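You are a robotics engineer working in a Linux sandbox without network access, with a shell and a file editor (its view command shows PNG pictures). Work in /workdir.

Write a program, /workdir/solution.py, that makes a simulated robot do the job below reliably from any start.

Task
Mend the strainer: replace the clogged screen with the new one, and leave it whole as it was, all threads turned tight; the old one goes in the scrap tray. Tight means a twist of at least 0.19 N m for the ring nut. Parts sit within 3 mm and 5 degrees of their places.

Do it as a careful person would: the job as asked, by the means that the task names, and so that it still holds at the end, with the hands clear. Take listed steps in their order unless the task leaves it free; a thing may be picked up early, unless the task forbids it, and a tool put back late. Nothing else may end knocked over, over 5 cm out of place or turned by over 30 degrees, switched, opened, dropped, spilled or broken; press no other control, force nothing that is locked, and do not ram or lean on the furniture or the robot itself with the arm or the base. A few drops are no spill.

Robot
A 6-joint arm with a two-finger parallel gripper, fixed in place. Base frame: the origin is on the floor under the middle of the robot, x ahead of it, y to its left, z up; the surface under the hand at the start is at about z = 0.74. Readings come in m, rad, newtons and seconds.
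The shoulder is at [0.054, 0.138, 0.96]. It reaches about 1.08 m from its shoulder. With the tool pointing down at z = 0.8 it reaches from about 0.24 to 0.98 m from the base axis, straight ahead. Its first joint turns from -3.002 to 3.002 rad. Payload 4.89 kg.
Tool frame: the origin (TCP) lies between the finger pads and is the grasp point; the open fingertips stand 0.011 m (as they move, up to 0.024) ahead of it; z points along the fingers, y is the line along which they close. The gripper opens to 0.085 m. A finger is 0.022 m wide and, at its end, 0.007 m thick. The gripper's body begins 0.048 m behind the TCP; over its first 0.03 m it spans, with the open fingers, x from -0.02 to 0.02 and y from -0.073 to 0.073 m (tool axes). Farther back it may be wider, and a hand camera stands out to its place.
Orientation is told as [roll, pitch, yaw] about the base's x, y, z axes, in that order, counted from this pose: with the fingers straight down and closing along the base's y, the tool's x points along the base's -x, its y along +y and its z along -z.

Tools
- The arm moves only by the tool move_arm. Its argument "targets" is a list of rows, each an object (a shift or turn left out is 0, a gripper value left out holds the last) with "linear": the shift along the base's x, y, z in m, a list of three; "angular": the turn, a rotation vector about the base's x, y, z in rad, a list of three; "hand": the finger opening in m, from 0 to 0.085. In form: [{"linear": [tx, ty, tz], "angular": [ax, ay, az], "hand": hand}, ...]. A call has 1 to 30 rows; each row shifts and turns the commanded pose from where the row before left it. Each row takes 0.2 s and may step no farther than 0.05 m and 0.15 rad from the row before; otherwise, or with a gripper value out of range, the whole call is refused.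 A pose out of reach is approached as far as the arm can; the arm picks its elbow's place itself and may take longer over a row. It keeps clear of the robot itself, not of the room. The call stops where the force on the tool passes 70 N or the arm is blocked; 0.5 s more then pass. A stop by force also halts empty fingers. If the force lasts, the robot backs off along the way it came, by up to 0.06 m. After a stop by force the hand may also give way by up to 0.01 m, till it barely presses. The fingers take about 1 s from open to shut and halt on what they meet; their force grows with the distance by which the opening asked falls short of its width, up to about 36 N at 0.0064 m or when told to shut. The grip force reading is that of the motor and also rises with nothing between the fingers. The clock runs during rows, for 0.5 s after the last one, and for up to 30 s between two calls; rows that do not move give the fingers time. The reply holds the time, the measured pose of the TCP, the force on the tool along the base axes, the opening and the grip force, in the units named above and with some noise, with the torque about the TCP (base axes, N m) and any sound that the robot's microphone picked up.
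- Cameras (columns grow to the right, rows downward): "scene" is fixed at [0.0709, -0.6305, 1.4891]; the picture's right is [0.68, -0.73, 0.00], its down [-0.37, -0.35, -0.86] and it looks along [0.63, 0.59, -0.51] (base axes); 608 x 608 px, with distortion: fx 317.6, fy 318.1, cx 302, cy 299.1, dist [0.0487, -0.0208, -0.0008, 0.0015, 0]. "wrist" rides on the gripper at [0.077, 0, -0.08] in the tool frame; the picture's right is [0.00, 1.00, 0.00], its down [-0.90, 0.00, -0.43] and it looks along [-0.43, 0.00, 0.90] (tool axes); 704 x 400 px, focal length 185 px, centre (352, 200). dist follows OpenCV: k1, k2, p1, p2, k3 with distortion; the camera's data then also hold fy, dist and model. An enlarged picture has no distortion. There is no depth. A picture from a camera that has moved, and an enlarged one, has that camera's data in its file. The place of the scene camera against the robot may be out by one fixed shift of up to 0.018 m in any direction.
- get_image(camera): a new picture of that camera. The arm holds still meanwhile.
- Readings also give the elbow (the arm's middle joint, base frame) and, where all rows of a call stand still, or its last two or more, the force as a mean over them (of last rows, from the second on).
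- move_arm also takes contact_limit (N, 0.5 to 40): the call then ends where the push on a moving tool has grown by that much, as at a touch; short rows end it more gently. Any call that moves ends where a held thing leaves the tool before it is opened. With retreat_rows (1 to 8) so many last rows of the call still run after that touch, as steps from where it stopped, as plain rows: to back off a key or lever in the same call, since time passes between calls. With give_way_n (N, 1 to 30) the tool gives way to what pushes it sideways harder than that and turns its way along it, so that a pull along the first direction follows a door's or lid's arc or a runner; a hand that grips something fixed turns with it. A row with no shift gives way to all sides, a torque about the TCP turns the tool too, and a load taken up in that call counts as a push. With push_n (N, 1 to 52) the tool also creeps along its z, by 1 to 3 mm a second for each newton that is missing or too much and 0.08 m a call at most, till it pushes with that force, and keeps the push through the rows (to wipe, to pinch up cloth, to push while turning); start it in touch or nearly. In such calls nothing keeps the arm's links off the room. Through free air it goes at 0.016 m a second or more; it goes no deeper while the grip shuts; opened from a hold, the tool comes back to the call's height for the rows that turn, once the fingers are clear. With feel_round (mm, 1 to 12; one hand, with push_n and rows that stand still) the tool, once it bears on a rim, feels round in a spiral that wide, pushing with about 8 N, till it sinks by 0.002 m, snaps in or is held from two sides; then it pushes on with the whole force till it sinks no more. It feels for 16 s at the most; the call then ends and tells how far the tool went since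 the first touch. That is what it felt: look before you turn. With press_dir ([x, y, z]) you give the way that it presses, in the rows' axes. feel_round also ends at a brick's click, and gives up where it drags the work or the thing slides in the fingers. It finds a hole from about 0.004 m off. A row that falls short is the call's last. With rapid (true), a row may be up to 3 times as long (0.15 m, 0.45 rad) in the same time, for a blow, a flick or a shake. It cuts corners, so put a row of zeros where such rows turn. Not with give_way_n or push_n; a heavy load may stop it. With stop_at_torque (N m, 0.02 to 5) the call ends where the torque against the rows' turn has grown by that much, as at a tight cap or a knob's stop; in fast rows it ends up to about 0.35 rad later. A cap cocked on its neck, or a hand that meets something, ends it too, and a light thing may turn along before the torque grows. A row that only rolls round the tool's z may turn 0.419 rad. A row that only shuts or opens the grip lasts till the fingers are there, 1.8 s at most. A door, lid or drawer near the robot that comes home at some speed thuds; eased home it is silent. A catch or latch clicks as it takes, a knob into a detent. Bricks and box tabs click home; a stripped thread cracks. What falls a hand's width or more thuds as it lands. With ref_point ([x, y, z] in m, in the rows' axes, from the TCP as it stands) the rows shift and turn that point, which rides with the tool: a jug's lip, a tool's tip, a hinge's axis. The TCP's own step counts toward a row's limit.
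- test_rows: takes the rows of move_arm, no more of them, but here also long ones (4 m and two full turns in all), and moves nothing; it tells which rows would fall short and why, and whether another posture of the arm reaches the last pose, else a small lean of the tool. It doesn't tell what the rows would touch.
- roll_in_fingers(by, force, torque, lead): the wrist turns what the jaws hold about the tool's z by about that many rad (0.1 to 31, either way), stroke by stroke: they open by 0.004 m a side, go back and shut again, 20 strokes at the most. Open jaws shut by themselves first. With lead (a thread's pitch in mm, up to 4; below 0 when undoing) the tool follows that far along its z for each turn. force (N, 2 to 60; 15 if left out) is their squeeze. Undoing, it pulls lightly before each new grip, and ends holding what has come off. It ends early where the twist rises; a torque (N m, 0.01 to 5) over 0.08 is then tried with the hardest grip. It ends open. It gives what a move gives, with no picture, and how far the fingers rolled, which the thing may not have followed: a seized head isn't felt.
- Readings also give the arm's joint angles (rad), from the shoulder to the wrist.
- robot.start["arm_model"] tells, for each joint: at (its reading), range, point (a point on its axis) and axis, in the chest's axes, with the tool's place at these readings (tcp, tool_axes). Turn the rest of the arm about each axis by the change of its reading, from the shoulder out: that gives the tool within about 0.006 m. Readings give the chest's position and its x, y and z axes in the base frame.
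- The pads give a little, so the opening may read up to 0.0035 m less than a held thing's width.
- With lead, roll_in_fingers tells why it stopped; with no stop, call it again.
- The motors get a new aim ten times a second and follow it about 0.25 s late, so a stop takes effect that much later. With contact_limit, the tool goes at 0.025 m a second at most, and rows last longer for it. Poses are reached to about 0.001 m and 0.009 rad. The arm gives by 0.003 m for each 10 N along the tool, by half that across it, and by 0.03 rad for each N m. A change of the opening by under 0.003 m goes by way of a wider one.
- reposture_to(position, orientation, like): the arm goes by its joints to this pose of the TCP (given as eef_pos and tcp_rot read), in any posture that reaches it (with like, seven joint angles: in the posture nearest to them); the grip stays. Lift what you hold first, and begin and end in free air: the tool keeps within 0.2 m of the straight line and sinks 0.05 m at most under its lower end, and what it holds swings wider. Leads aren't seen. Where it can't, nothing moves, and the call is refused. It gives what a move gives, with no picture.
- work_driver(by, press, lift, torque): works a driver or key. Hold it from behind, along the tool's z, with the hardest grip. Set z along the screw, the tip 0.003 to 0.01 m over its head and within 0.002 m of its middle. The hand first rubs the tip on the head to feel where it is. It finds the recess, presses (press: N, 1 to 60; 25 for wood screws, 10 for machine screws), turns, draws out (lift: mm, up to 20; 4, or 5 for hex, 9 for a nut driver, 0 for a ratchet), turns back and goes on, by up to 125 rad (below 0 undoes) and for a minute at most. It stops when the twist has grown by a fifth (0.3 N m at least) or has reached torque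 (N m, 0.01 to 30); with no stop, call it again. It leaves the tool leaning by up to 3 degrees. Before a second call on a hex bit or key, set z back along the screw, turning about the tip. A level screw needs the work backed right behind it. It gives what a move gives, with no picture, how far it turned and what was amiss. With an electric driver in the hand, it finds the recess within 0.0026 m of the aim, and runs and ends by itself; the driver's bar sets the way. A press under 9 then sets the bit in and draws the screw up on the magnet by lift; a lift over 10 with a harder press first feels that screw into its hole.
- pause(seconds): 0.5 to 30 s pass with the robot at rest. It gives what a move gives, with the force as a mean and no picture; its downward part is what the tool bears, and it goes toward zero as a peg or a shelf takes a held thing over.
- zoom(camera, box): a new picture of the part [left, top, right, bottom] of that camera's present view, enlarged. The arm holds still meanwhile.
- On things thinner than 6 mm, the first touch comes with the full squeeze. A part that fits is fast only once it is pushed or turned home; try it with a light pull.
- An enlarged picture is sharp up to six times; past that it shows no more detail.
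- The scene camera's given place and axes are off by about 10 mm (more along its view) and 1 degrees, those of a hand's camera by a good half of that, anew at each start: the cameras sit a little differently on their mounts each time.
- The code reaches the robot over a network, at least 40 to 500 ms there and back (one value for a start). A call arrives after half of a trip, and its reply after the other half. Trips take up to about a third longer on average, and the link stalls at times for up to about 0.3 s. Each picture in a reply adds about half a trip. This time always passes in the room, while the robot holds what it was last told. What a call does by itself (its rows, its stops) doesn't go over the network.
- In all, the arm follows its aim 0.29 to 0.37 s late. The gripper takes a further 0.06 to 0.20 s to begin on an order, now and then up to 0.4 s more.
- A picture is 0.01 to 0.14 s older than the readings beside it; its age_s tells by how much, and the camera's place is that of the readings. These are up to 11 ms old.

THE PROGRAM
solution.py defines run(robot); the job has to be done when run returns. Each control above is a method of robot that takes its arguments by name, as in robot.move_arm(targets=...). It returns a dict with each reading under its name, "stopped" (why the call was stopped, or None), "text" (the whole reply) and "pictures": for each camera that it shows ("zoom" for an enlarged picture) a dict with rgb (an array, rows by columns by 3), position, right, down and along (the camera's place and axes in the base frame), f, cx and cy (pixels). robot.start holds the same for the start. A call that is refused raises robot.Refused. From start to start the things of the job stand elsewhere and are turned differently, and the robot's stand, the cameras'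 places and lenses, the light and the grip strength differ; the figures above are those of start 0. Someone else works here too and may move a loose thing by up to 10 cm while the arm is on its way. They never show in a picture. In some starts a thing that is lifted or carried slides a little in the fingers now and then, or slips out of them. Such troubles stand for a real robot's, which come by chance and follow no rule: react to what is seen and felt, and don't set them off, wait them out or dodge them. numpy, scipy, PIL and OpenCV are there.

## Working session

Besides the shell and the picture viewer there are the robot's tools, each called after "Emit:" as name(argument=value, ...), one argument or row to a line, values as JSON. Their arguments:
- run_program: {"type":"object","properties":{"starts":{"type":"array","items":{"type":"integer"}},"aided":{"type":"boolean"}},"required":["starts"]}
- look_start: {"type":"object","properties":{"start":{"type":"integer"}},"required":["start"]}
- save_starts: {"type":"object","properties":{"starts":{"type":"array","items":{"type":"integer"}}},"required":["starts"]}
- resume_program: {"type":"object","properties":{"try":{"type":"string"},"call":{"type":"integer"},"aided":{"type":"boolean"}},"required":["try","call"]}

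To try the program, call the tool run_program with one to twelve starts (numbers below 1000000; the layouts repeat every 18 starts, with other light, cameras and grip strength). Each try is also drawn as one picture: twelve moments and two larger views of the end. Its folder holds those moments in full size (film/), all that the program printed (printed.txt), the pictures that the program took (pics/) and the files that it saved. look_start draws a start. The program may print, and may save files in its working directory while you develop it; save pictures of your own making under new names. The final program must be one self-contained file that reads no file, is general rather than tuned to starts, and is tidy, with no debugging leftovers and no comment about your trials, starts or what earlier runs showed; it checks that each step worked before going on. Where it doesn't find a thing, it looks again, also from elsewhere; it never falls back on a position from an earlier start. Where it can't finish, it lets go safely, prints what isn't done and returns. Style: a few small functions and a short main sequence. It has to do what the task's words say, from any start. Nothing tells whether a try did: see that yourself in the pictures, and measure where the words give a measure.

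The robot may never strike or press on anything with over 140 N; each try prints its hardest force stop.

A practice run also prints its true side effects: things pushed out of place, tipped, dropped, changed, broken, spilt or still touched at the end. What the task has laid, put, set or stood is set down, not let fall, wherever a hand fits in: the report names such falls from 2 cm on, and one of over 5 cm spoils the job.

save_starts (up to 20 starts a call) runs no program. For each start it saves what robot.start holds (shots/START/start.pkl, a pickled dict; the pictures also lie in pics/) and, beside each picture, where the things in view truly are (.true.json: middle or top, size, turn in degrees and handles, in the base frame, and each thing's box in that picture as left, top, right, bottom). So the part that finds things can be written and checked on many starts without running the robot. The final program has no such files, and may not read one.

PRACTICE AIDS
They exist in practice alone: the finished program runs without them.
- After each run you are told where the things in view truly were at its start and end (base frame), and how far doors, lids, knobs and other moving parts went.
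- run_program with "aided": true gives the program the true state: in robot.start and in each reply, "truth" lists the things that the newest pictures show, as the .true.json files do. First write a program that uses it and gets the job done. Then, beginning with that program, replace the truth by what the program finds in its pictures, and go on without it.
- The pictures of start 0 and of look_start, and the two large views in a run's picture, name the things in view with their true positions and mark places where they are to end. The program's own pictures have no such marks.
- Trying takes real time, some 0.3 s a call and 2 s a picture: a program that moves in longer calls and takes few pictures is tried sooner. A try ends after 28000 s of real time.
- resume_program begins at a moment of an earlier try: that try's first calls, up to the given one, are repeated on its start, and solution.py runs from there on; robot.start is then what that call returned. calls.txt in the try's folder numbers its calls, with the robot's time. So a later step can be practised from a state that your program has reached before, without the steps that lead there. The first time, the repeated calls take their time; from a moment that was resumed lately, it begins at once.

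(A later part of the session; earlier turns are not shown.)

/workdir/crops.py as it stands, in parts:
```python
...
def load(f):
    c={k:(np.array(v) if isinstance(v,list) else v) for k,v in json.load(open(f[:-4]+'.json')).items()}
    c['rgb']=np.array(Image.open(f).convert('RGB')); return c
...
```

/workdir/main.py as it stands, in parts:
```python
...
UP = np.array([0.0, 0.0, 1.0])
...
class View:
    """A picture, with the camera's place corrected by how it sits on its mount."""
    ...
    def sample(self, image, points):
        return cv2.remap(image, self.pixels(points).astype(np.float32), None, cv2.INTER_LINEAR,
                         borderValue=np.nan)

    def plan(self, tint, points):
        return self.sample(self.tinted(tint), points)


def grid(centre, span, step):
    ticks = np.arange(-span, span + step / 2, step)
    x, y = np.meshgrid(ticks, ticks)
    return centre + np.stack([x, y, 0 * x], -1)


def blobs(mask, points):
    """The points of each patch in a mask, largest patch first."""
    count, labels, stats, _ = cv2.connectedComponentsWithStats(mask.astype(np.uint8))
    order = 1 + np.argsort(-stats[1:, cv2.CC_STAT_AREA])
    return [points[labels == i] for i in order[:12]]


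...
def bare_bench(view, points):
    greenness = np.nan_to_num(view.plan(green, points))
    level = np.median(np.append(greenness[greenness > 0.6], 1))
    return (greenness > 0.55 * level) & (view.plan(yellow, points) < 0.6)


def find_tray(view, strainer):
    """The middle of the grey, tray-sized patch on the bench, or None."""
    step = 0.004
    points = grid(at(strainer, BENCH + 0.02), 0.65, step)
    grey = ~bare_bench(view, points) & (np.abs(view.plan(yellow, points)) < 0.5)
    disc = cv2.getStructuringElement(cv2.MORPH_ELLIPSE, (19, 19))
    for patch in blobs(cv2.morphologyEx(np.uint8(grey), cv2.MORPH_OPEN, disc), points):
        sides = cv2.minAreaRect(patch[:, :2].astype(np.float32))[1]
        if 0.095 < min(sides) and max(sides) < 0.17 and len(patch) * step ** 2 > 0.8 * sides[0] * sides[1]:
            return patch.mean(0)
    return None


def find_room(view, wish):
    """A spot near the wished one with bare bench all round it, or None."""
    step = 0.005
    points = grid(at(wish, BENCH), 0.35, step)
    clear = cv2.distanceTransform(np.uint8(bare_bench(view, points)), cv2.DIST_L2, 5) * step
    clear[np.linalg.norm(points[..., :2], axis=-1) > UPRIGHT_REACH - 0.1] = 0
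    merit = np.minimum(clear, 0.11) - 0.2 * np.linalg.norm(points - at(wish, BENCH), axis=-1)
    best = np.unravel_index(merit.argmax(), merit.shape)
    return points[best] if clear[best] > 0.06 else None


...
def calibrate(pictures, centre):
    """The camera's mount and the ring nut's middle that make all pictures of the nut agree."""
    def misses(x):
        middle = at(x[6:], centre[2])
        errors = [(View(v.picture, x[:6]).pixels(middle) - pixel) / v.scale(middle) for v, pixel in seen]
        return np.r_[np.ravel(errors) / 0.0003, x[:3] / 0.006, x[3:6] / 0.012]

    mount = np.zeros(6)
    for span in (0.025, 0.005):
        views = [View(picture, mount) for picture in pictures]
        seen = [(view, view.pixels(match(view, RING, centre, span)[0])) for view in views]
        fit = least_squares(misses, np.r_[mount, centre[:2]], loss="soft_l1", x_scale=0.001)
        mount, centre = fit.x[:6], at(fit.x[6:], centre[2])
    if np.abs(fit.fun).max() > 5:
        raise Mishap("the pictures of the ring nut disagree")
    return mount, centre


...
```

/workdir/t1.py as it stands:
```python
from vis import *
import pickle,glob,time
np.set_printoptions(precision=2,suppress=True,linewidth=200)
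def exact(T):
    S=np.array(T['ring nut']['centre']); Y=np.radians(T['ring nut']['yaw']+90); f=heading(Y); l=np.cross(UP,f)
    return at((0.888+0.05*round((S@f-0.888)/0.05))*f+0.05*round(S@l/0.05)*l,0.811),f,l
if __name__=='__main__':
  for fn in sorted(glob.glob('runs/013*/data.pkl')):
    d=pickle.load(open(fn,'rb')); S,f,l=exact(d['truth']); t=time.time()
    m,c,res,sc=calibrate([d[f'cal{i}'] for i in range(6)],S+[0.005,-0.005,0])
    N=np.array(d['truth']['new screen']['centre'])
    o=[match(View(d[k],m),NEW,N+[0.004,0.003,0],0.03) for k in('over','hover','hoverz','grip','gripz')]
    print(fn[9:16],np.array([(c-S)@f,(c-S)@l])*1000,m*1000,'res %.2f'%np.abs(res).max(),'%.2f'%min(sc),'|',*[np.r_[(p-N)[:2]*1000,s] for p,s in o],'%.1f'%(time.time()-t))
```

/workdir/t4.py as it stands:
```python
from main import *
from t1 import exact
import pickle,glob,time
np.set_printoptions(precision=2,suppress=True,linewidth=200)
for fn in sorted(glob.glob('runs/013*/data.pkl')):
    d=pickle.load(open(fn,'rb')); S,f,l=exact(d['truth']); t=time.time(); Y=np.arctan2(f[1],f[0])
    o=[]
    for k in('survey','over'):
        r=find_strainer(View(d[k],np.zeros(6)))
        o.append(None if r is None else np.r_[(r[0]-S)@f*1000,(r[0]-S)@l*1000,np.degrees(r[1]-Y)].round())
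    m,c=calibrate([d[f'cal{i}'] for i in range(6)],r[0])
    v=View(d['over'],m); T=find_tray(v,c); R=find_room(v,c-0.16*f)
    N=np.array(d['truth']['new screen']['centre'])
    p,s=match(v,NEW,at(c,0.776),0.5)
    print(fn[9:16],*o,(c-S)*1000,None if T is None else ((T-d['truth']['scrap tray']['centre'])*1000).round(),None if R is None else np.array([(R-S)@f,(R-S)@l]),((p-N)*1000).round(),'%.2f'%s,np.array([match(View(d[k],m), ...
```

```bash
cd /workdir && sed -i "s/d\['truth'\]\['scrap tray'\]\['centre'\]/d['truth']['scrap tray'].get('centre',d['truth']['scrap tray'].get('top'))/" t4.py && sed -i 's/for span in (0.025, 0.005)/for span in (0.035, 0.005)/' main.py && python t4.py | tail -8
cat > harness.py <<'E'

# ===== dev harness =====
import pickle as _pk
_run=run; _match=match; _L=open('log.txt','w'); _M=[]; _T={}
np.set_printoptions(precision=1,suppress=True,linewidth=200)
def _log(*a): print(*a,file=_L,flush=True)
class _Proxy:
    def __init__(s,r): s._r=r; s.start=r.start; s.Refused=r.Refused; s.n=0; s.last=r.start
    def __getattr__(s,name):
        fn=getattr(s._r,name)
        def call(**kw):
            r=fn(**kw); s.n+=1; s.last=r
            for t in r.get('truth') or []: _T[t['name']]=t
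            if r['stopped'] or name=='roll_in_fingers' or any('hand' in x for x in kw.get('targets',[])) or 'heard' in r['text'] or 'sound' in r['text']:
                _log(s.n,name,r['time_s'],r['eef_pos'],r['tcp_rot'],r['contact_force'],r['gripper_width'],r['stopped'],r['text'].split('chest axes')[-1].split('\n')[1:])
            return r
        return call
def _true(part):
    t=_T.get({'bowl':'strainer bowl'}.get(part.name,part.name))
    return None if t is None or 'centre' not in t else t
def match(view,part,centre,span):
    c,s=_match(view,part,centre,span); t=_true(part)
    _log('   match',_P.n,part.name,span,'%.2f'%s,None if t is None else ((c-t['centre'])*1000,t['tilt']))
    _M.append(dict(n=_P.n,part=part.name,guess=centre,span=span,mount=_J[0].arm.mount,truth=dict(_T),found=c,score=s))
    return c,s
_J=[]
def _wrap(name,pre=None):
    f=getattr(Job,name)
    def g(self,*a):
        if not _J: _J.append(self)
        _log('>',_P.n,name,*[getattr(x,'name',x) for x in a if not callable(x)])
        if pre: pre(self,*a)
        try: return f(self,*a)
        except Mishap as e:
            _log('!!',_P.n,name,e); raise
    setattr(Job,name,g)
def _inhand(self,part,*a):
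    _P.get_image(camera='wrist'); t=_true(part)
    if t: _log('   inhand',part.name,(t['centre']-self.arm.position+part.grip*UP)*1000,t['tilt'])
for _n in ('survey','take_out','pick_up','seek','set_down','insert','confirm','let_go'): _wrap(_n)
_wrap('touch_down',_inhand)
def run(robot):
    global _P
    _P=_Proxy(robot)
    try: _run(_P)
    finally: _pk.dump(_M,open('matches.pkl','wb'))
E
cat main.py harness.py > solution.py
```

```text
start14 [ 1. -4.  2.] [-8. -1.  1.] [ 0.83 -0.34  0.  ] [ 7. -5. 16.] [-0.16 -0.02] [ 2. -1. -0.] 0.63 [0.9  0.88] 3.6
start15 [-14.   9.   1.] [-12.  -1.   0.] [-0.53  0.6  -0.  ] [ 6. -4.  5.] [-0.16  0.1 ] [-0.  0. -0.] 0.61 [0.9  0.88] 3.6
start17 [-24.   7.  -0.] [-21.   3.  -0.] [-0.08  0.53 -0.  ] [ 7. -7. 16.] [-0.16  0.  ] [170. 218.  -0.] 0.50 [0.92 0.9 ] 3.9
start2/ [-34. -25.   5.] [-16.  -3.   1.] [-0.41 -0.42 -0.  ] [ 5. -5. 16.] [-0.16 -0.  ] [ 0. -2. -0.] 0.76 [0.91 0.89] 3.7
start4/ [ -9. -11.   0.] [-10.  -6.  -0.] [0.19 0.48 0.  ] [ 7. -4.  5.] [-0.17  0.06] [-0. -0. -0.] 0.63 [0.89 0.89] 3.6
start6/ [-14.  -7.  -0.] [-12.  -6.  -0.] [-0.61 -0.53  0.  ] [ 6. -6.  5.] [-0.16  0.  ] [-0. -3.  0.] 0.52 [0.91 0.88] 4.2
start7/ [-21.   2.  -0.] [-19.  -4.  -1.] [-0.04  0.35 -0.  ] [ 7. -5. 16.] [-0.16  0.  ] [ 1. -1.  0.] 0.60 [0.92 0.89] 3.5
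start9/ [ 5.  7. -1.] [-8.  1. -0.] [ 0.65 -0.2   0.  ] [ 8. -6.  5.] [-0.17 -0.07] [ 2. -1.  0.] 0.69 [0.94 0.91] 3.5
```

Emit:
run_program(
  starts=[0,11,12,17],
  aided=true,
)

```text
start 0: the program ran to its end; ended at 551 s after 270 calls; force stops 0; side effects: none; picture: runs/014_start0/film.png
truly, at the start (base frame, m): new screen middle [0.456, 0.656, 0.776], turned 133.0 degrees; strainer bowl middle [0.663, 0.522, 0.844], turned -45.0 degrees; ring nut middle [0.663, 0.522, 0.811], turned -45.0 degrees; clogged screen middle [0.663, 0.522, 0.832], turned -45.0 degrees; scrap tray top [0.868, 0.246, 0.744], turned -45.0 degrees
truly, at the end (base frame, m): new screen middle [0.456, 0.656, 0.776], turned 133.0 degrees; strainer bowl middle [0.415, 0.445, 0.772], turned -45.0 degrees; ring nut middle [0.549, 0.409, 0.75], turned -44.0 degrees; clogged screen middle [0.875, 0.242, 0.78], turned -85.0 degrees; scrap tray top [0.868, 0.246, 0.744], turned -45.0 degrees; leaflet middle [0.886, 0.634, 0.873], turned -39.0 degrees
put the clogged screen in the scrap tray: the clogged screen is not in the tray
put the clogged screen in the scrap tray: found no scrap tray
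put the clogged screen in the scrap tray: found no scrap tray
put the clogged screen in the scrap tray: found no scrap tray
put the clogged screen in the scrap tray: found no scrap tray
put the clogged screen in the scrap tray: found no scrap tray
Not done: put the clogged screen in the scrap tray; fit the new screen; fit the bowl; screw the ring nut on tight

start 11: the program ran to its end; ended at 621 s after 260 calls; force stops 0; side effects: none; picture: runs/014_start11/film.png
truly, at the start (base frame, m): new screen middle [0.735, 0.668, 0.776], turned 178.0 degrees; strainer bowl middle [0.663, 0.593, 0.844], turned -45.0 degrees; ring nut middle [0.663, 0.593, 0.811], turned -45.0 degrees; clogged screen middle [0.663, 0.593, 0.832], turned -45.0 degrees; scrap tray top [0.868, 0.317, 0.744], turned -45.0 degrees
truly, at the end (base frame, m): new screen middle [0.664, 0.592, 0.832], turned 178.0 degrees; strainer bowl middle [0.663, 0.593, 0.844], turned -45.0 degrees; ring nut middle [0.663, 0.593, 0.811], turned -41.0 degrees; clogged screen middle [0.875, 0.312, 0.78], turned -45.0 degrees; scrap tray top [0.868, 0.317, 0.744], turned -45.0 degrees; leaflet middle [0.859, 0.809, 0.873], turned -49.0 degrees
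The strainer is mended.

start 12: the program ran to its end; ended at 659 s after 283 calls; force stops 0; side effects: none; picture: runs/014_start12/film.png
truly, at the start (base frame, m): new screen middle [0.955, 0.145, 0.776], turned -153.0 degrees; strainer bowl middle [0.888, 0.1, 0.844], turned -90.0 degrees; ring nut middle [0.888, 0.1, 0.811], turned -90.0 degrees; clogged screen middle [0.888, 0.1, 0.832], turned -90.0 degrees; scrap tray top [0.838, -0.24, 0.744], turned -90.0 degrees
truly, at the end (base frame, m): new screen middle [0.888, 0.099, 0.832], turned -153.0 degrees; strainer bowl middle [0.888, 0.1, 0.844], turned -91.0 degrees; ring nut middle [0.888, 0.1, 0.811], turned -145.0 degrees; clogged screen middle [0.837, -0.247, 0.78], turned -91.0 degrees; scrap tray top [0.838, -0.24, 0.744], turned -90.0 degrees; leaflet middle [1.139, 0.005, 0.873], turned -74.0 degrees
The strainer is mended.

start 17: the program ran to its end; ended at 619 s after 264 calls; force stops 0; side effects: none; picture: runs/014_start17/film.png
truly, at the start (base frame, m): new screen middle [0.305, 0.323, 0.776], turned 69.0 degrees; strainer bowl middle [0.557, 0.486, 0.844], turned -45.0 degrees; ring nut middle [0.557, 0.486, 0.811], turned -45.0 degrees; clogged screen middle [0.557, 0.486, 0.832], turned -45.0 degrees; scrap tray top [0.762, 0.211, 0.744], turned -45.0 degrees
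truly, at the end (base frame, m): new screen middle [0.558, 0.487, 0.832], turned 69.0 degrees; strainer bowl middle [0.557, 0.487, 0.844], turned -39.0 degrees; ring nut middle [0.557, 0.486, 0.811], turned -84.0 degrees; clogged screen middle [0.77, 0.203, 0.78], turned -46.0 degrees; scrap tray top [0.762, 0.211, 0.744], turned -45.0 degrees; leaflet middle [0.721, 0.668, 0.873], turned -34.0 degrees
The strainer is mended.
```

```bash
cd /workdir && cut -c1-260 runs/014_start11/log.txt; grep -h "clogged\|!!" runs/014_start0/log.txt | cut -c1-200 | head -20; ls runs/014_start0/pics | grep png | tr '\n' ' '
```

```text
> 0 survey
1 move_arm 1.3 [0.4993, 0.3603, 1.0672] [0.0, 0.0, 0.0] [-0.2, -0.4, -0.5] 0.0851 None []
   match 36 ring nut 0.035 0.64 (array([ 0.1, -4.6, -0. ]), 0)
   match 36 ring nut 0.035 0.54 (array([ 1.1, -4.1, -0. ]), 0)
   match 36 ring nut 0.035 0.56 (array([ 5.2, -1.1,  0. ]), 0)
   match 36 ring nut 0.035 0.61 (array([ 0.3, -4.5, -0. ]), 0)
   match 36 ring nut 0.035 0.52 (array([-3.6, -0.2,  0. ]), 0)
   match 36 ring nut 0.035 0.47 (array([-0.2, -5.2,  0. ]), 0)
   match 36 ring nut 0.005 0.64 (array([ 0.7, -0.2, -0. ]), 0)
   match 36 ring nut 0.005 0.54 (array([ 1.1, -0.4, -0. ]), 0)
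   match 36 ring nut 0.005 0.57 (array([ 0.9, -0.4,  0. ]), 0)
   match 36 ring nut 0.005 0.62 (array([ 0.9, -0.3, -0. ]), 0)
   match 36 ring nut 0.005 0.52 (array([ 0.9, -0.4,  0. ]), 0)
   match 36 ring nut 0.005 0.47 (array([ 0.9, -0.6, -0. ]), 0)
> 36 seek new screen
   match 40 new screen 0.5 0.42 (array([ 0.8, -1.9,  0. ]), 0)
   match 42 new screen 0.015 0.84 (array([ 0.8,  0.1, -0. ]), 0)
> 45 take_out ring nut
46 move_arm 53.1 [0.5368, 0.4654, 1.0603] [0.0, -0.148, 0.791] [0.3, -0.6, -0.5] 0.0851 None []
60 move_arm 78.5 [0.6632, 0.5928, 0.8306] [0.004, 0.002, 0.789] [-2.7, 0.8, 0.9] 0.0569 None []
61 roll_in_fingers 154.1 [0.6635, 0.5927, 0.8386] [-0.012, -0.004, -3.054] [0.1, -0.2, -0.5] 0.0708 None ['fingers rolled: -15.027', 'strokes: 7']
62 roll_in_fingers 186.7 [0.6631, 0.5927, 0.8472] [0.002, -0.011, -3.052] [-0.6, -0.3, -0.3] 0.0571 it has come off its thread and is still held ['fingers rolled: -6.283', 'strokes: 3', 'stopped: it has come off its thread and is still held']
63 move_arm 188.0 [0.6631, 0.5927, 0.8471] [0.002, -0.011, -3.052] [1.0, 0.2, -0.2] 0.0571 None []
> 64 set_down ring nut [0.6 0.5 0.7]
> 67 touch_down ring nut [0.6 0.5 0.8] 0.012
   inhand ring nut [ 0.   0.1 -1. ] 1
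73 move_arm 213.2 [0.5508, 0.4786, 0.7714] [0.002, -0.005, 0.782] [0.6, -1.1, -0.5] 0.0568 stopped in row 4: the force on the tool changed by as much as was asked; the commanded pose now lies on the row's line, as far along as the tool got ["stopped in row 4: 
74 move_arm 215.2 [0.5508, 0.4786, 0.7714] [0.0, -0.005, 0.782] [-0.2, -0.1, 0.3] 0.082 None []
> 79 take_out bowl
80 move_arm 224.6 [0.537, 0.4656, 1.0594] [0.002, -0.155, 0.784] [-0.4, 0.6, -0.5] 0.0729 None []
91 move_arm 244.2 [0.6649, 0.5926, 0.8595] [0.002, 0.003, 0.789] [-0.1, 0.2, 0.2] 0.0373 None []
> 92 set_down bowl [0.4 0.5 0.7]
> 95 touch_down bowl [0.4 0.5 0.8] 0.012
   inhand bowl [-0.6 -0.4  0.6] 0
100 move_arm 265.4 [0.4167, 0.4946, 0.7876] [-0.004, 0.0, 0.789] [0.2, 0.4, 0.0] 0.0373 stopped in row 4: the force on the tool changed by as much as was asked; the commanded pose now lies on the row's line, as far along as the tool got ["stopped in row 4: the
101 move_arm 267.4 [0.4167, 0.4946, 0.7876] [-0.004, 0.0, 0.789] [0.2, -0.9, -0.2] 0.0624 None []
> 109 take_out clogged screen
110 move_arm 279.2 [0.537, 0.4656, 1.0597] [-0.004, -0.148, 0.79] [-0.4, 0.1, -0.2] 0.059 None []
120 move_arm 297.2 [0.6647, 0.592, 0.8618] [0.005, -0.1, 0.789] [0.5, 0.0, 0.4] 0.024 None []
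> 121 set_down clogged screen [0.9 0.3 0.7]
> 124 touch_down clogged screen [0.9 0.3 0.8] 0.012
   inhand clogged screen [-0.8 -0.5 -0.6] 1
129 move_arm 317.9 [0.8756, 0.3121, 0.8097] [0.003, -0.1, 0.782] [-0.4, -0.2, 1.2] 0.024 stopped in row 5: the force on the tool changed by as much as was asked; the commanded pose now lies on the row's line, as far along as the tool got ["stopped in row 5: th
130 move_arm 319.6 [0.8756, 0.3121, 0.8097] [0.003, -0.1, 0.782] [-0.2, 0.3, -0.5] 0.0494 None []
   match 133 clogged screen 0.015 0.59 (array([ 1. , -0.3,  0. ]), 0)
> 137 insert new screen 0.832
> 137 pick_up new screen
138 move_arm 330.4 [0.5382, 0.4646, 1.0603] [-0.004, -0.152, 0.796] [0.1, 0.1, -0.2] 0.0596 None []
   match 142 new screen 0.03 0.92 (array([ 1.1,  0.1, -0. ]), 0)
   match 146 new screen 0.006 0.86 (array([ 1.1, -0.3, -0. ]), 0)
   match 153 new screen 0.004 0.75 (array([ 0.6, -0.8, -0. ]), 0)
155 move_arm 354.3 [0.7352, 0.6681, 0.8055] [0.002, -0.312, 0.787] [-0.5, 0.3, -0.8] 0.0238 None []
> 158 touch_down new screen [0.7 0.6 0.8]
   inhand new screen [-0.5 -0.4 -0.1] 0
169 move_arm 381.9 [0.6643, 0.5924, 0.8616] [0.002, -0.312, 0.787] [1.0, 0.6, -0.4] 0.0238 stopped in row 5: the force on the tool changed by as much as was asked; the commanded pose now lies on the row's line, as far along as the tool got ["stopped in row 5: 
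170 move_arm 383.6 [0.6643, 0.5924, 0.8616] [0.002, -0.312, 0.787] [0.2, 0.7, -0.4] 0.0494 None []
> 171 confirm new screen
   match 175 new screen 0.015 0.91 (array([0.1, 0.4, 0. ]), 0)
> 175 insert bowl 0.844
> 175 pick_up bowl
176 move_arm 390.6 [0.5446, 0.6413, 0.9399] [-0.007, -0.002, 0.794] [-0.8, 0.6, -0.1] 0.0733 None []
   match 180 bowl 0.03 0.44 (array([-1.3, -2.4, -0. ]), 0)
   match 184 bowl 0.006 0.48 (array([-0.1, -0.9, -0. ]), 0)
   match 192 bowl 0.004 0.52 (array([-0.1, -0.9, -0. ]), 0)
194 move_arm 415.8 [0.4159, 0.4928, 0.7878] [0.002, 0.002, 0.785] [-0.3, 0.2, -0.4] 0.0377 None []
> 198 touch_down bowl [0.7 0.6 0.8]
   inhand bowl [0.7 0.2 0. ] 0
210 move_arm 447.5 [0.6634, 0.5929, 0.8595] [0.002, 0.0, 0.786] [-0.2, -0.7, 0.3] 0.0377 stopped in row 3: the force on the tool changed by as much as was asked; the commanded pose now lies on the row's line, as far along as the tool got ["stopped in row 3: th
211 move_arm 449.6 [0.6627, 0.5934, 0.8595] [0.002, 0.0, 0.786] [-0.5, -0.3, 0.5] 0.0847 None []
214 move_arm 457.1 [0.6632, 0.592, 0.8608] [-0.002, -0.002, 2.358] [0.6, -1.2, 1.9] 0.0377 None []
215 move_arm 459.0 [0.6633, 0.5917, 0.8599] [-0.002, -0.002, 2.358] [0.6, -0.2, 0.5] 0.0633 None []
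> 216 insert ring nut 0.82
> 216 pick_up ring nut
217 move_arm 462.7 [0.6646, 0.5921, 0.9416] [-0.002, -0.002, 2.358] [0.3, 0.2, 0.4] 0.085 None []
   match 221 ring nut 0.03 0.83 (array([ 1.2, -0.3,  0. ]), 0)
   match 226 ring nut 0.006 0.86 (array([ 0.6, -0.5,  0. ]), 0)
   match 231 ring nut 0.004 0.86 (array([ 0.8, -0.8,  0. ]), 0)
233 move_arm 486.1 [0.5512, 0.4781, 0.7699] [0.005, -0.004, 0.789] [-0.5, 0.3, 0.7] 0.0566 None []
> 237 touch_down ring nut [0.7 0.6 0.8]
   inhand ring nut [0.2 0.1 0.4] 0
251 move_arm 521.8 [0.6633, 0.5926, 0.8403] [0.005, 0.002, 0.789] [-1.2, 0.5, 0.0] 0.0566 stopped in row 6: the force on the tool changed by as much as was asked; the commanded pose now lies on the row's line, as far along as the tool got ["stopped in row 6: t
252 roll_in_fingers 588.4 [0.6619, 0.5923, 0.8331] [0.002, 0.007, -2.007] [-0.1, 0.5, 0.3] 0.0711 None ['fingers rolled: 18.5', 'strokes: 7']
254 roll_in_fingers 612.6 [0.6627, 0.5935, 0.8335] [-0.014, -0.002, 1.847] [-1.3, 0.5, 0.0] 0.0711 the twist at the wrist rose to the torque asked for ['fingers rolled: 0.157', 'strokes: 2', 'stopped: the twist at the wrist rose to the torque asked for']
255 move_arm 614.4 [0.6627, 0.5935, 0.8334] [-0.014, -0.002, 1.847] [-0.5, -0.5, -0.1] 0.085 None []
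> 255 confirm ring nut
   match 260 ring nut 0.015 0.58 (array([ 0.6, -0.3, -0. ]), 0)
> 109 take_out clogged screen
> 121 set_down clogged screen [0.9 0.2 0.7]
> 124 touch_down clogged screen [0.9 0.2 0.8] 0.012
   inhand clogged screen [ 0.1  0.2 -0.1] 0
   match 134 clogged screen 0.015 0.60 (array([-0.1,  0.2,  0. ]), 0)
> 169 pick_up clogged screen
   match 174 clogged screen 0.03 0.59 (array([-0.5,  0.3,  0. ]), 0)
   match 178 clogged screen 0.006 0.61 (array([-0.2, -0.2, -0. ]), 0)
   match 185 clogged screen 0.004 0.65 (array([-0.4,  0.1, -0. ]), 0)
> 188 set_down clogged screen [0.9 0.2 0.7]
> 191 touch_down clogged screen [0.9 0.2 0.8] 0.012
   inhand clogged screen [ 0.5  0.  -0.3] 0
   match 201 clogged screen 0.015 0.62 (array([-0.5, -0.8, -0. ]), 0)
000_scene.png 000_wrist.png 005_wrist.png 008_wrist.png 012_wrist.png 013_zoom.png 017_wrist.png 018_zoom.png 023_wrist.png 024_zoom.png 029_wrist.png 030_zoom.png 035_wrist.png 036_zoom.png 041_wrist.png 042_zoom.png 047_wrist.png 048_wrist.png 049_zoom.png 053_wrist.png 084_wrist.png 097_wrist.png 116_wrist.png 128_wrist.png 132_wrist.png 150_wrist.png 158_wrist.png 159_zoom.png 164_wrist.png 169_wrist.png 172_wrist.png 175_wrist.png 179_wrist.png 182_wrist.png 187_wrist.png 190_wrist.png 194_wrist.png 197_wrist.png 201_wrist.png 202_zoom.png 205_wrist.png 206_zoom.png 213_wrist.png 214_zoom.png 222_wrist.png 230_wrist.png 231_zoom.png 236_wrist.png 239_wrist.png 242_wrist.png 245_wrist.png 248_wrist.png 254_wrist.png 257_wrist.png 260_wrist.png 263_wrist.png 266_wrist.png 271_wrist.png 275_wrist.png 278_wrist.png 281_wrist.png 284_wrist.png 289_wrist.png 292_wrist.png 296_wrist.png 299_wrist.png 302_wrist.png 
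```

```bash
cd /workdir && cat > t5.py <<'E'
from main import *
from crops import load
v=View(load('runs/014_start0/pics/164_wrist.png'),np.zeros(6))
pts=grid(np.array([0.868,0.246,0.76]),0.2,0.001)
im=v.sample(v.picture['rgb'],pts)[...,::-1]
a=v.plan(green,pts); y=v.plan(yellow,pts)
print(np.nanmin(y[150:250,150:250]),np.nanmax(y[150:250,150:250]))
m=[np.dstack([np.uint8(k*255)]*3) for k in (bare_bench(v,pts),np.abs(y)<0.5)]
row=np.hstack([im,*m])
import glob
z=[]
for s in (11,12,17):
    import pickle
    M=[x for x in pickle.load(open(f'runs/014_start{s}/matches.pkl','rb'))]
    fs=sorted(glob.glob(f'runs/014_start{s}/pics/*zoom.png'))
    z.append(np.hstack([cv2.imread(f)[:,152:552] for f in fs[-7:-4]]))
cv2.imwrite('m1.png',np.vstack([row[:400,:1200]]+z))
E
python t5.py; head -30 runs/014_start0/calls.txt | cut -c1-150
```

```text
-0.42684615 0.5308743
1 1.5 s move_arm
2 3.8 s move_arm
3 5.0 s move_arm
4 5.2 s get_image
5 7.7 s move_arm
6 8.9 s move_arm
7 9.1 s get_image
8 11.2 s move_arm
9 12.4 s move_arm
10 12.6 s get_image
11 12.9 s zoom
12 14.9 s move_arm
13 16.6 s move_arm
14 16.8 s get_image
15 17.1 s zoom
16 18.4 s move_arm
17 21.7 s move_arm
18 23.0 s move_arm
19 23.2 s get_image
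20 23.5 s zoom
21 24.8 s move_arm
22 28.0 s move_arm
23 29.4 s move_arm
24 29.5 s get_image
25 29.8 s zoom
26 31.2 s move_arm
27 34.5 s move_arm
28 35.7 s move_arm
29 35.9 s get_image
30 36.2 s zoom
```

View /workdir/m1.png

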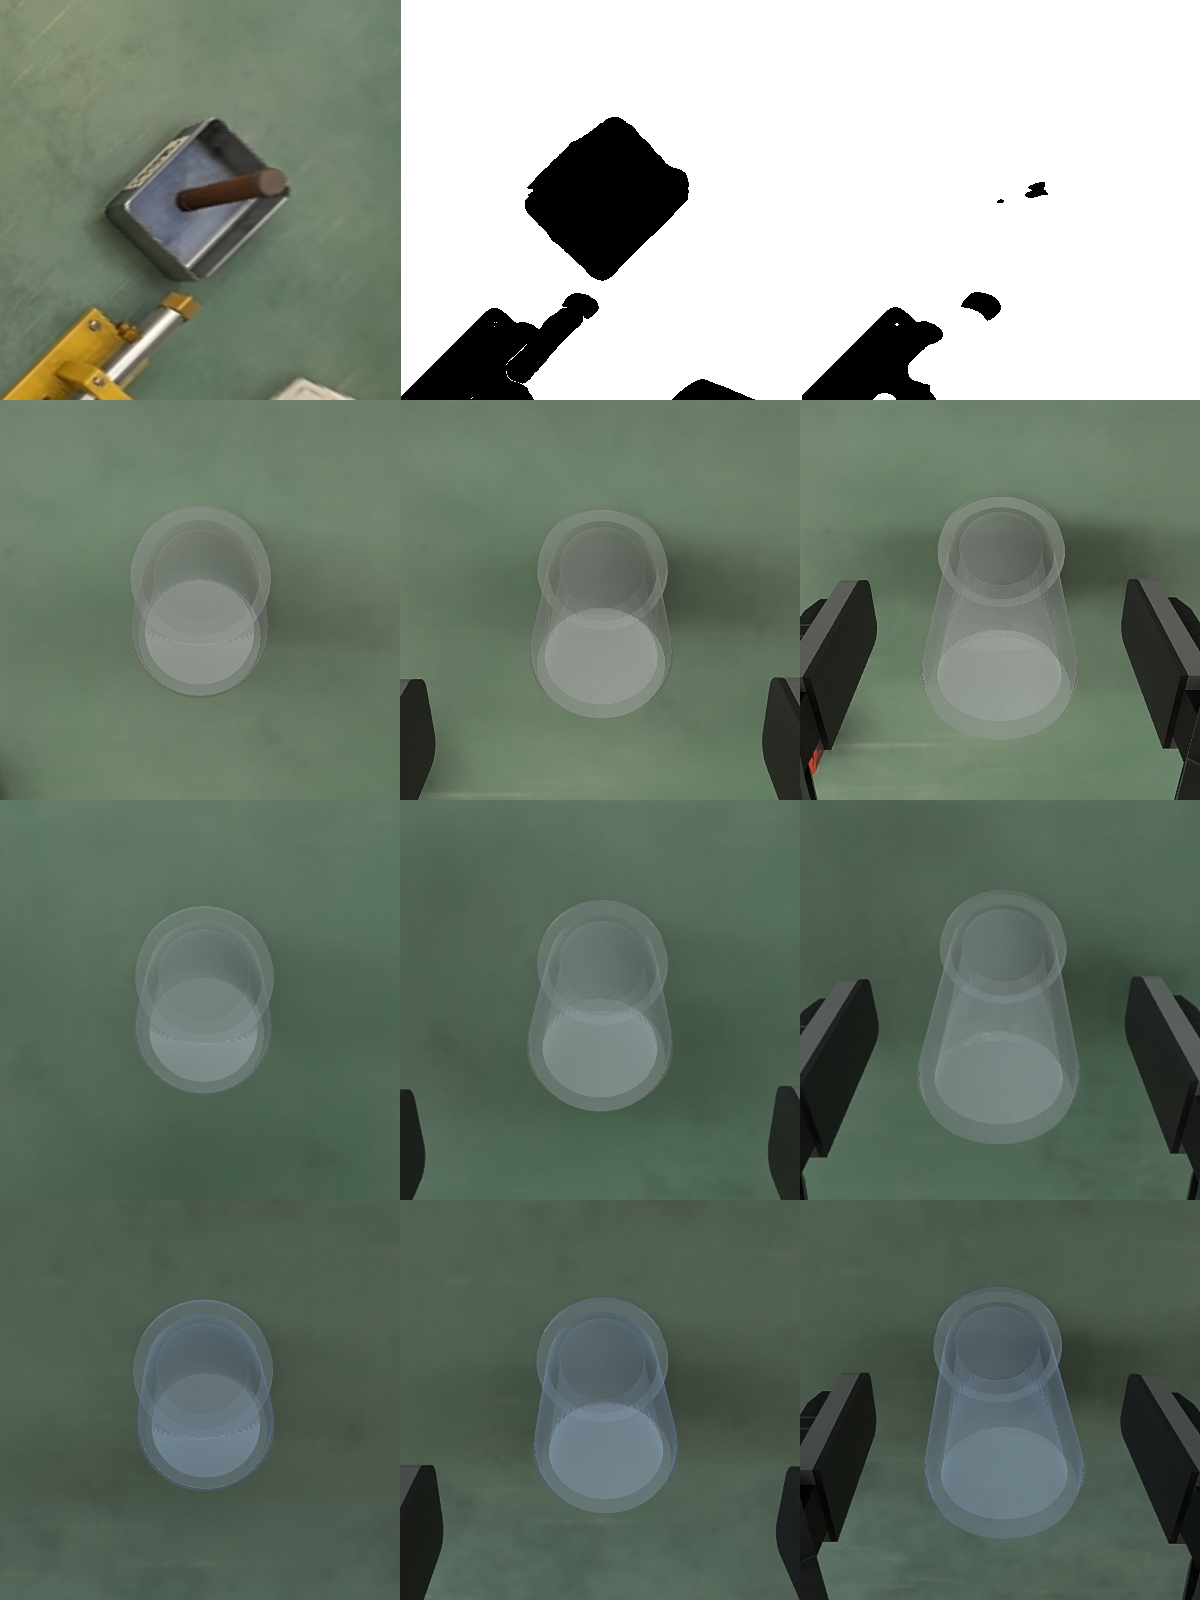

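```bash
cd /workdir && python - <<'E'
s=open('main.py').read()
old=s[s.index('    grey = ~bare_bench'):s.index('def find_room')]
new='''    disc = cv2.getStructuringElement(cv2.MORPH_ELLIPSE, (19, 19))
    things = cv2.morphologyEx(np.uint8(~bare_bench(view, points)), cv2.MORPH_OPEN, disc)
    for patch in blobs(things, points):
        sides = cv2.minAreaRect(patch[:, :2].astype(np.float32))[1]
        if 0.095 < min(sides) and max(sides) < 0.17 and len(patch) * step ** 2 > 0.8 * sides[0] * sides[1]:
            if abs(np.median(view.plan(yellow, patch[None]))) < 0.6:
                return patch.mean(0)
    return None


'''
s=s.replace(old,new); open('main.py','w').write(s)
h=open('harness.py').read()
h=h.replace("            if r['stopped'] or name==","            if name in('get_image','zoom'): _V.append(dict(n=s.n,name=name,truth=dict(_T),now=[t['name'] for t in r.get('truth') or []],mount=_J[0].arm.mount,tcp=_J[0].arm.position,held=_J[0].arm.held and _J[0].arm.held.name,axis=_J[0].axis))\n            if r['stopped'] or name==")
h=h.replace("_M=[];","_M=[]; _V=[];").replace("_pk.dump(_M,","_pk.dump((_M,_V),")
h=h.replace("r['stopped'],r['text'].split('chest axes')[-1].split('\\n')[1:])","(r['stopped'] or '')[:70],[x for x in r['text'].split('chest axes')[-1].split('\\n')[1:] if not x.startswith('stopped')])")
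open('harness.py','w').write(h)
E
python t4.py | cut -c1-120 | head -3; cat main.py harness.py > solution.py
```

```text
start10 [-13.   2.   0.] [-8. -1. -0.] [-0.5   0.59  0.  ] [ 7. -5.  5.] [-0.16 -0.03] [ 0. -0. -0.] 0.62 [0.89 0.89] 2.
start11 [-21.  -5.   0.] [-16.  -5.   0.] [ 0.66 -0.02 -0.  ] [ 8. -5.  5.] [-0.16 -0.  ] [ 1. -2. -0.] 0.51 [0.91 0.81]
start12 [-28.  -9.  -1.] [-18.  -5.   1.] [ 0.41  0.23 -0.  ] [ 2. -8.  5.] [-0.16  0.  ] [-2. -1.  0.] 0.48 [0.9  0.85]
```

Emit:
run_program(
  starts=[2,21,22,23,24,25,26,27,28,31,32,33],
  aided=true,
)

```text
start 2: the program ran to its end; ended at 718 s after 262 calls; force stops 0; side effects: none; picture: runs/015_start2/film.png
truly, at the start (base frame, m): new screen middle [0.306, 0.692, 0.776], turned 136.0 degrees; strainer bowl middle [0.628, 0.628, 0.844], turned -45.0 degrees; ring nut middle [0.628, 0.628, 0.811], turned -45.0 degrees; clogged screen middle [0.628, 0.628, 0.832], turned -45.0 degrees; scrap tray top [0.833, 0.352, 0.744], turned -45.0 degrees
truly, at the end (base frame, m): new screen middle [0.629, 0.628, 0.832], turned 136.0 degrees; strainer bowl middle [0.628, 0.628, 0.844], turned -45.0 degrees; ring nut middle [0.628, 0.628, 0.811], turned -43.0 degrees; clogged screen middle [0.839, 0.348, 0.78], turned -44.0 degrees; scrap tray top [0.833, 0.352, 0.744], turned -45.0 degrees; leaflet middle [0.823, 0.766, 0.873], turned -56.0 degrees
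The strainer is mended.

start 21: the program ran to its end; ended at 675 s after 292 calls; force stops 0; side effects: none; picture: runs/015_start21/film.png
truly, at the start (base frame, m): new screen middle [0.327, 0.75, 0.776], turned 33.0 degrees; strainer bowl middle [0.593, 0.663, 0.844], turned -45.0 degrees; ring nut middle [0.593, 0.663, 0.811], turned -45.0 degrees; clogged screen middle [0.593, 0.663, 0.832], turned -45.0 degrees; scrap tray top [0.798, 0.387, 0.744], turned -45.0 degrees
truly, at the end (base frame, m): new screen middle [0.593, 0.664, 0.832], turned 34.0 degrees; strainer bowl middle [0.593, 0.663, 0.844], turned -45.0 degrees; ring nut middle [0.593, 0.663, 0.811], turned -97.0 degrees; clogged screen middle [0.803, 0.381, 0.78], turned -45.0 degrees; scrap tray top [0.798, 0.387, 0.744], turned -45.0 degrees; leaflet middle [0.861, 0.747, 0.873], turned -53.0 degrees
The strainer is mended.

start 22: the program ran to its end; ended at 628 s after 262 calls; force stops 0; side effects: none; picture: runs/015_start22/film.png
truly, at the start (base frame, m): new screen middle [0.399, 0.459, 0.776], turned -89.0 degrees; strainer bowl middle [0.451, 0.593, 0.844], turned -45.0 degrees; ring nut middle [0.451, 0.593, 0.811], turned -45.0 degrees; clogged screen middle [0.451, 0.593, 0.832], turned -45.0 degrees; scrap tray top [0.656, 0.317, 0.744], turned -45.0 degrees; scrap tray middle [0.656, 0.317, 0.755], turned -45.0 degrees
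truly, at the end (base frame, m): new screen middle [0.45, 0.593, 0.832], turned -89.0 degrees; strainer bowl middle [0.45, 0.593, 0.844], turned -45.0 degrees; ring nut middle [0.451, 0.593, 0.811], turned -87.0 degrees; clogged screen middle [0.661, 0.312, 0.78], turned -45.0 degrees; scrap tray top [0.656, 0.317, 0.744], turned -45.0 degrees; leaflet middle [0.519, 0.818, 0.873], turned -31.0 degrees
The strainer is mended.

start 23: the program ran to its end; ended at 621 s after 262 calls; force stops 0; side effects: none; picture: runs/015_start23/film.png
truly, at the start (base frame, m): new screen middle [0.525, 0.646, 0.776], turned -80.0 degrees; strainer bowl middle [0.628, 0.628, 0.844], turned -45.0 degrees; ring nut middle [0.628, 0.628, 0.811], turned -45.0 degrees; clogged screen middle [0.628, 0.628, 0.832], turned -45.0 degrees; scrap tray top [0.833, 0.352, 0.744], turned -45.0 degrees
truly, at the end (base frame, m): new screen middle [0.628, 0.627, 0.832], turned -80.0 degrees; strainer bowl middle [0.628, 0.628, 0.844], turned -45.0 degrees; ring nut middle [0.628, 0.628, 0.811], turned -43.0 degrees; clogged screen middle [0.838, 0.349, 0.78], turned -44.0 degrees; scrap tray top [0.833, 0.352, 0.744], turned -45.0 degrees; leaflet middle [0.886, 0.807, 0.873], turned -47.0 degrees
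The strainer is mended.

start 24: the program ran to its end; ended at 608 s after 267 calls; force stops 0; side effects: none; picture: runs/015_start24/film.png
truly, at the start (base frame, m): new screen middle [0.555, 0.683, 0.776], turned 163.0 degrees; strainer bowl middle [0.522, 0.593, 0.844], turned -45.0 degrees; ring nut middle [0.522, 0.593, 0.811], turned -45.0 degrees; clogged screen middle [0.522, 0.593, 0.832], turned -45.0 degrees; scrap tray top [0.727, 0.317, 0.744], turned -45.0 degrees
truly, at the end (base frame, m): new screen middle [0.522, 0.593, 0.832], turned 163.0 degrees; strainer bowl middle [0.521, 0.592, 0.844], turned -45.0 degrees; ring nut middle [0.522, 0.593, 0.811], turned -42.0 degrees; clogged screen middle [0.734, 0.312, 0.78], turned -45.0 degrees; scrap tray top [0.727, 0.317, 0.744], turned -45.0 degrees; leaflet middle [0.782, 0.704, 0.873], turned -55.0 degrees
The strainer is mended.

start 25: the program ran to its end; ended at 610 s after 262 calls; force stops 0; side effects: none; picture: runs/015_start25/film.png
truly, at the start (base frame, m): new screen middle [0.328, 0.677, 0.776], turned 162.0 degrees; strainer bowl middle [0.557, 0.557, 0.844], turned -45.0 degrees; ring nut middle [0.557, 0.557, 0.811], turned -45.0 degrees; clogged screen middle [0.557, 0.557, 0.832], turned -45.0 degrees; scrap tray top [0.762, 0.282, 0.744], turned -45.0 degrees
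truly, at the end (base frame, m): new screen middle [0.556, 0.557, 0.832], turned 162.0 degrees; strainer bowl middle [0.557, 0.557, 0.844], turned -36.0 degrees; ring nut middle [0.557, 0.557, 0.811], turned -82.0 degrees; clogged screen middle [0.768, 0.276, 0.78], turned -45.0 degrees; scrap tray top [0.762, 0.282, 0.744], turned -45.0 degrees; leaflet middle [0.722, 0.774, 0.873], turned -40.0 degrees
The strainer is mended.

start 26: the program ran to its end; ended at 742 s after 263 calls; force stops 0; side effects: none; picture: runs/015_start26/film.png
truly, at the start (base frame, m): new screen middle [0.577, 0.386, 0.776], turned -136.0 degrees; strainer bowl middle [0.699, 0.557, 0.844], turned -45.0 degrees; ring nut middle [0.699, 0.557, 0.811], turned -45.0 degrees; clogged screen middle [0.699, 0.557, 0.832], turned -45.0 degrees; scrap tray top [0.904, 0.282, 0.744], turned -45.0 degrees
truly, at the end (base frame, m): new screen middle [0.699, 0.558, 0.832], turned -136.0 degrees; strainer bowl middle [0.699, 0.557, 0.844], turned -45.0 degrees; ring nut middle [0.699, 0.557, 0.811], turned -40.0 degrees; clogged screen middle [0.908, 0.278, 0.78], turned -45.0 degrees; scrap tray top [0.904, 0.282, 0.744], turned -45.0 degrees; leaflet middle [0.953, 0.638, 0.873], turned -57.0 degrees
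The strainer is mended.

start 27: the program ran to its end; ended at 202 s after 235 calls; force stops 0; side effects: none; picture: runs/015_start27/film.png
truly, at the start (base frame, m): new screen middle [0.503, 0.649, 0.776], turned -26.0 degrees; strainer bowl middle [0.557, 0.699, 0.844], turned -45.0 degrees; ring nut middle [0.557, 0.699, 0.811], turned -45.0 degrees; clogged screen middle [0.557, 0.699, 0.832], turned -45.0 degrees; scrap tray top [0.762, 0.423, 0.744], turned -45.0 degrees
truly, at the end (base frame, m): new screen middle [0.503, 0.649, 0.776], turned -26.0 degrees; strainer bowl middle [0.557, 0.699, 0.844], turned -45.0 degrees; ring nut middle [0.557, 0.699, 0.811], turned -45.0 degrees; clogged screen middle [0.557, 0.699, 0.832], turned -45.0 degrees; scrap tray top [0.762, 0.423, 0.744], turned -45.0 degrees
find the strainer and the new screen: found no strainer
find the strainer and the new screen: found no strainer
find the strainer and the new screen: found no strainer
find the strainer and the new screen: found no strainer
find the strainer and the new screen: found no strainer
find the strainer and the new screen: found no strainer
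Not done: find the strainer and the new screen; take the ring nut off; take the bowl off; put the clogged screen in the scrap tray; fit the new screen; fit the bowl; screw the ring nut on tight

start 28: the program ran to its end; ended at 633 s after 265 calls; force stops 0; side effects: none; picture: runs/015_start28/film.png
truly, at the start (base frame, m): new screen middle [0.396, 0.519, 0.776], turned 46.0 degrees; strainer bowl middle [0.557, 0.557, 0.844], turned -45.0 degrees; ring nut middle [0.557, 0.557, 0.811], turned -45.0 degrees; clogged screen middle [0.557, 0.557, 0.832], turned -45.0 degrees; scrap tray top [0.762, 0.282, 0.744], turned -45.0 degrees
truly, at the end (base frame, m): new screen middle [0.557, 0.558, 0.832], turned 46.0 degrees; strainer bowl middle [0.558, 0.558, 0.844], turned -46.0 degrees; ring nut middle [0.557, 0.557, 0.811], turned -42.0 degrees; clogged screen middle [0.768, 0.277, 0.78], turned -44.0 degrees; scrap tray top [0.762, 0.282, 0.744], turned -45.0 degrees; leaflet middle [0.59, 0.77, 0.873], turned -40.0 degrees
The strainer is mended.

start 31: the program ran to its end; ended at 719 s after 264 calls; force stops 0; side effects: none; picture: runs/015_start31/film.png
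truly, at the start (base frame, m): new screen middle [0.711, 0.459, 0.776], turned -19.0 degrees; strainer bowl middle [0.699, 0.557, 0.844], turned -45.0 degrees; ring nut middle [0.699, 0.557, 0.811], turned -45.0 degrees; clogged screen middle [0.699, 0.557, 0.832], turned -45.0 degrees; scrap tray top [0.904, 0.281, 0.744], turned -45.0 degrees
truly, at the end (base frame, m): new screen middle [0.698, 0.558, 0.832], turned -18.0 degrees; strainer bowl middle [0.698, 0.558, 0.844], turned -44.0 degrees; ring nut middle [0.699, 0.557, 0.811], turned -43.0 degrees; clogged screen middle [0.911, 0.276, 0.78], turned -45.0 degrees; scrap tray top [0.904, 0.281, 0.744], turned -45.0 degrees; leaflet middle [0.876, 0.636, 0.873], turned -46.0 degrees
The strainer is mended.

start 32: the program ran to its end; ended at 684 s after 307 calls; force stops 0; side effects: none; picture: runs/015_start32/film.png
truly, at the start (base frame, m): new screen middle [0.368, 0.447, 0.776], turned 2.0 degrees; strainer bowl middle [0.557, 0.486, 0.844], turned -45.0 degrees; ring nut middle [0.557, 0.486, 0.811], turned -45.0 degrees; clogged screen middle [0.557, 0.486, 0.832], turned -45.0 degrees; scrap tray top [0.762, 0.211, 0.744], turned -45.0 degrees
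truly, at the end (base frame, m): new screen middle [0.557, 0.486, 0.832], turned 2.0 degrees; strainer bowl middle [0.558, 0.486, 0.844], turned -50.0 degrees; ring nut middle [0.557, 0.486, 0.811], turned -88.0 degrees; clogged screen middle [0.769, 0.206, 0.78], turned -53.0 degrees; scrap tray top [0.762, 0.211, 0.744], turned -45.0 degrees; leaflet middle [0.775, 0.601, 0.873], turned -43.0 degrees
fit the new screen: the new screen did not come to rest where it should
The strainer is mended.

start 33: the program ran to its end; ended at 645 s after 260 calls; force stops 0; side effects: none; picture: runs/015_start33/film.png
truly, at the start (base frame, m): new screen middle [0.587, 0.41, 0.776], turned -18.0 degrees; strainer bowl middle [0.699, 0.557, 0.844], turned -45.0 degrees; ring nut middle [0.699, 0.557, 0.811], turned -45.0 degrees; clogged screen middle [0.699, 0.557, 0.832], turned -45.0 degrees; scrap tray top [0.904, 0.281, 0.744], turned -45.0 degrees
truly, at the end (base frame, m): new screen middle [0.699, 0.558, 0.832], turned -17.0 degrees; strainer bowl middle [0.699, 0.557, 0.844], turned -45.0 degrees; ring nut middle [0.699, 0.557, 0.811], turned -43.0 degrees; clogged screen middle [0.909, 0.276, 0.78], turned -45.0 degrees; scrap tray top [0.904, 0.281, 0.744], turned -45.0 degrees; leaflet middle [0.786, 0.786, 0.873], turned -38.0 degrees
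The strainer is mended.
```

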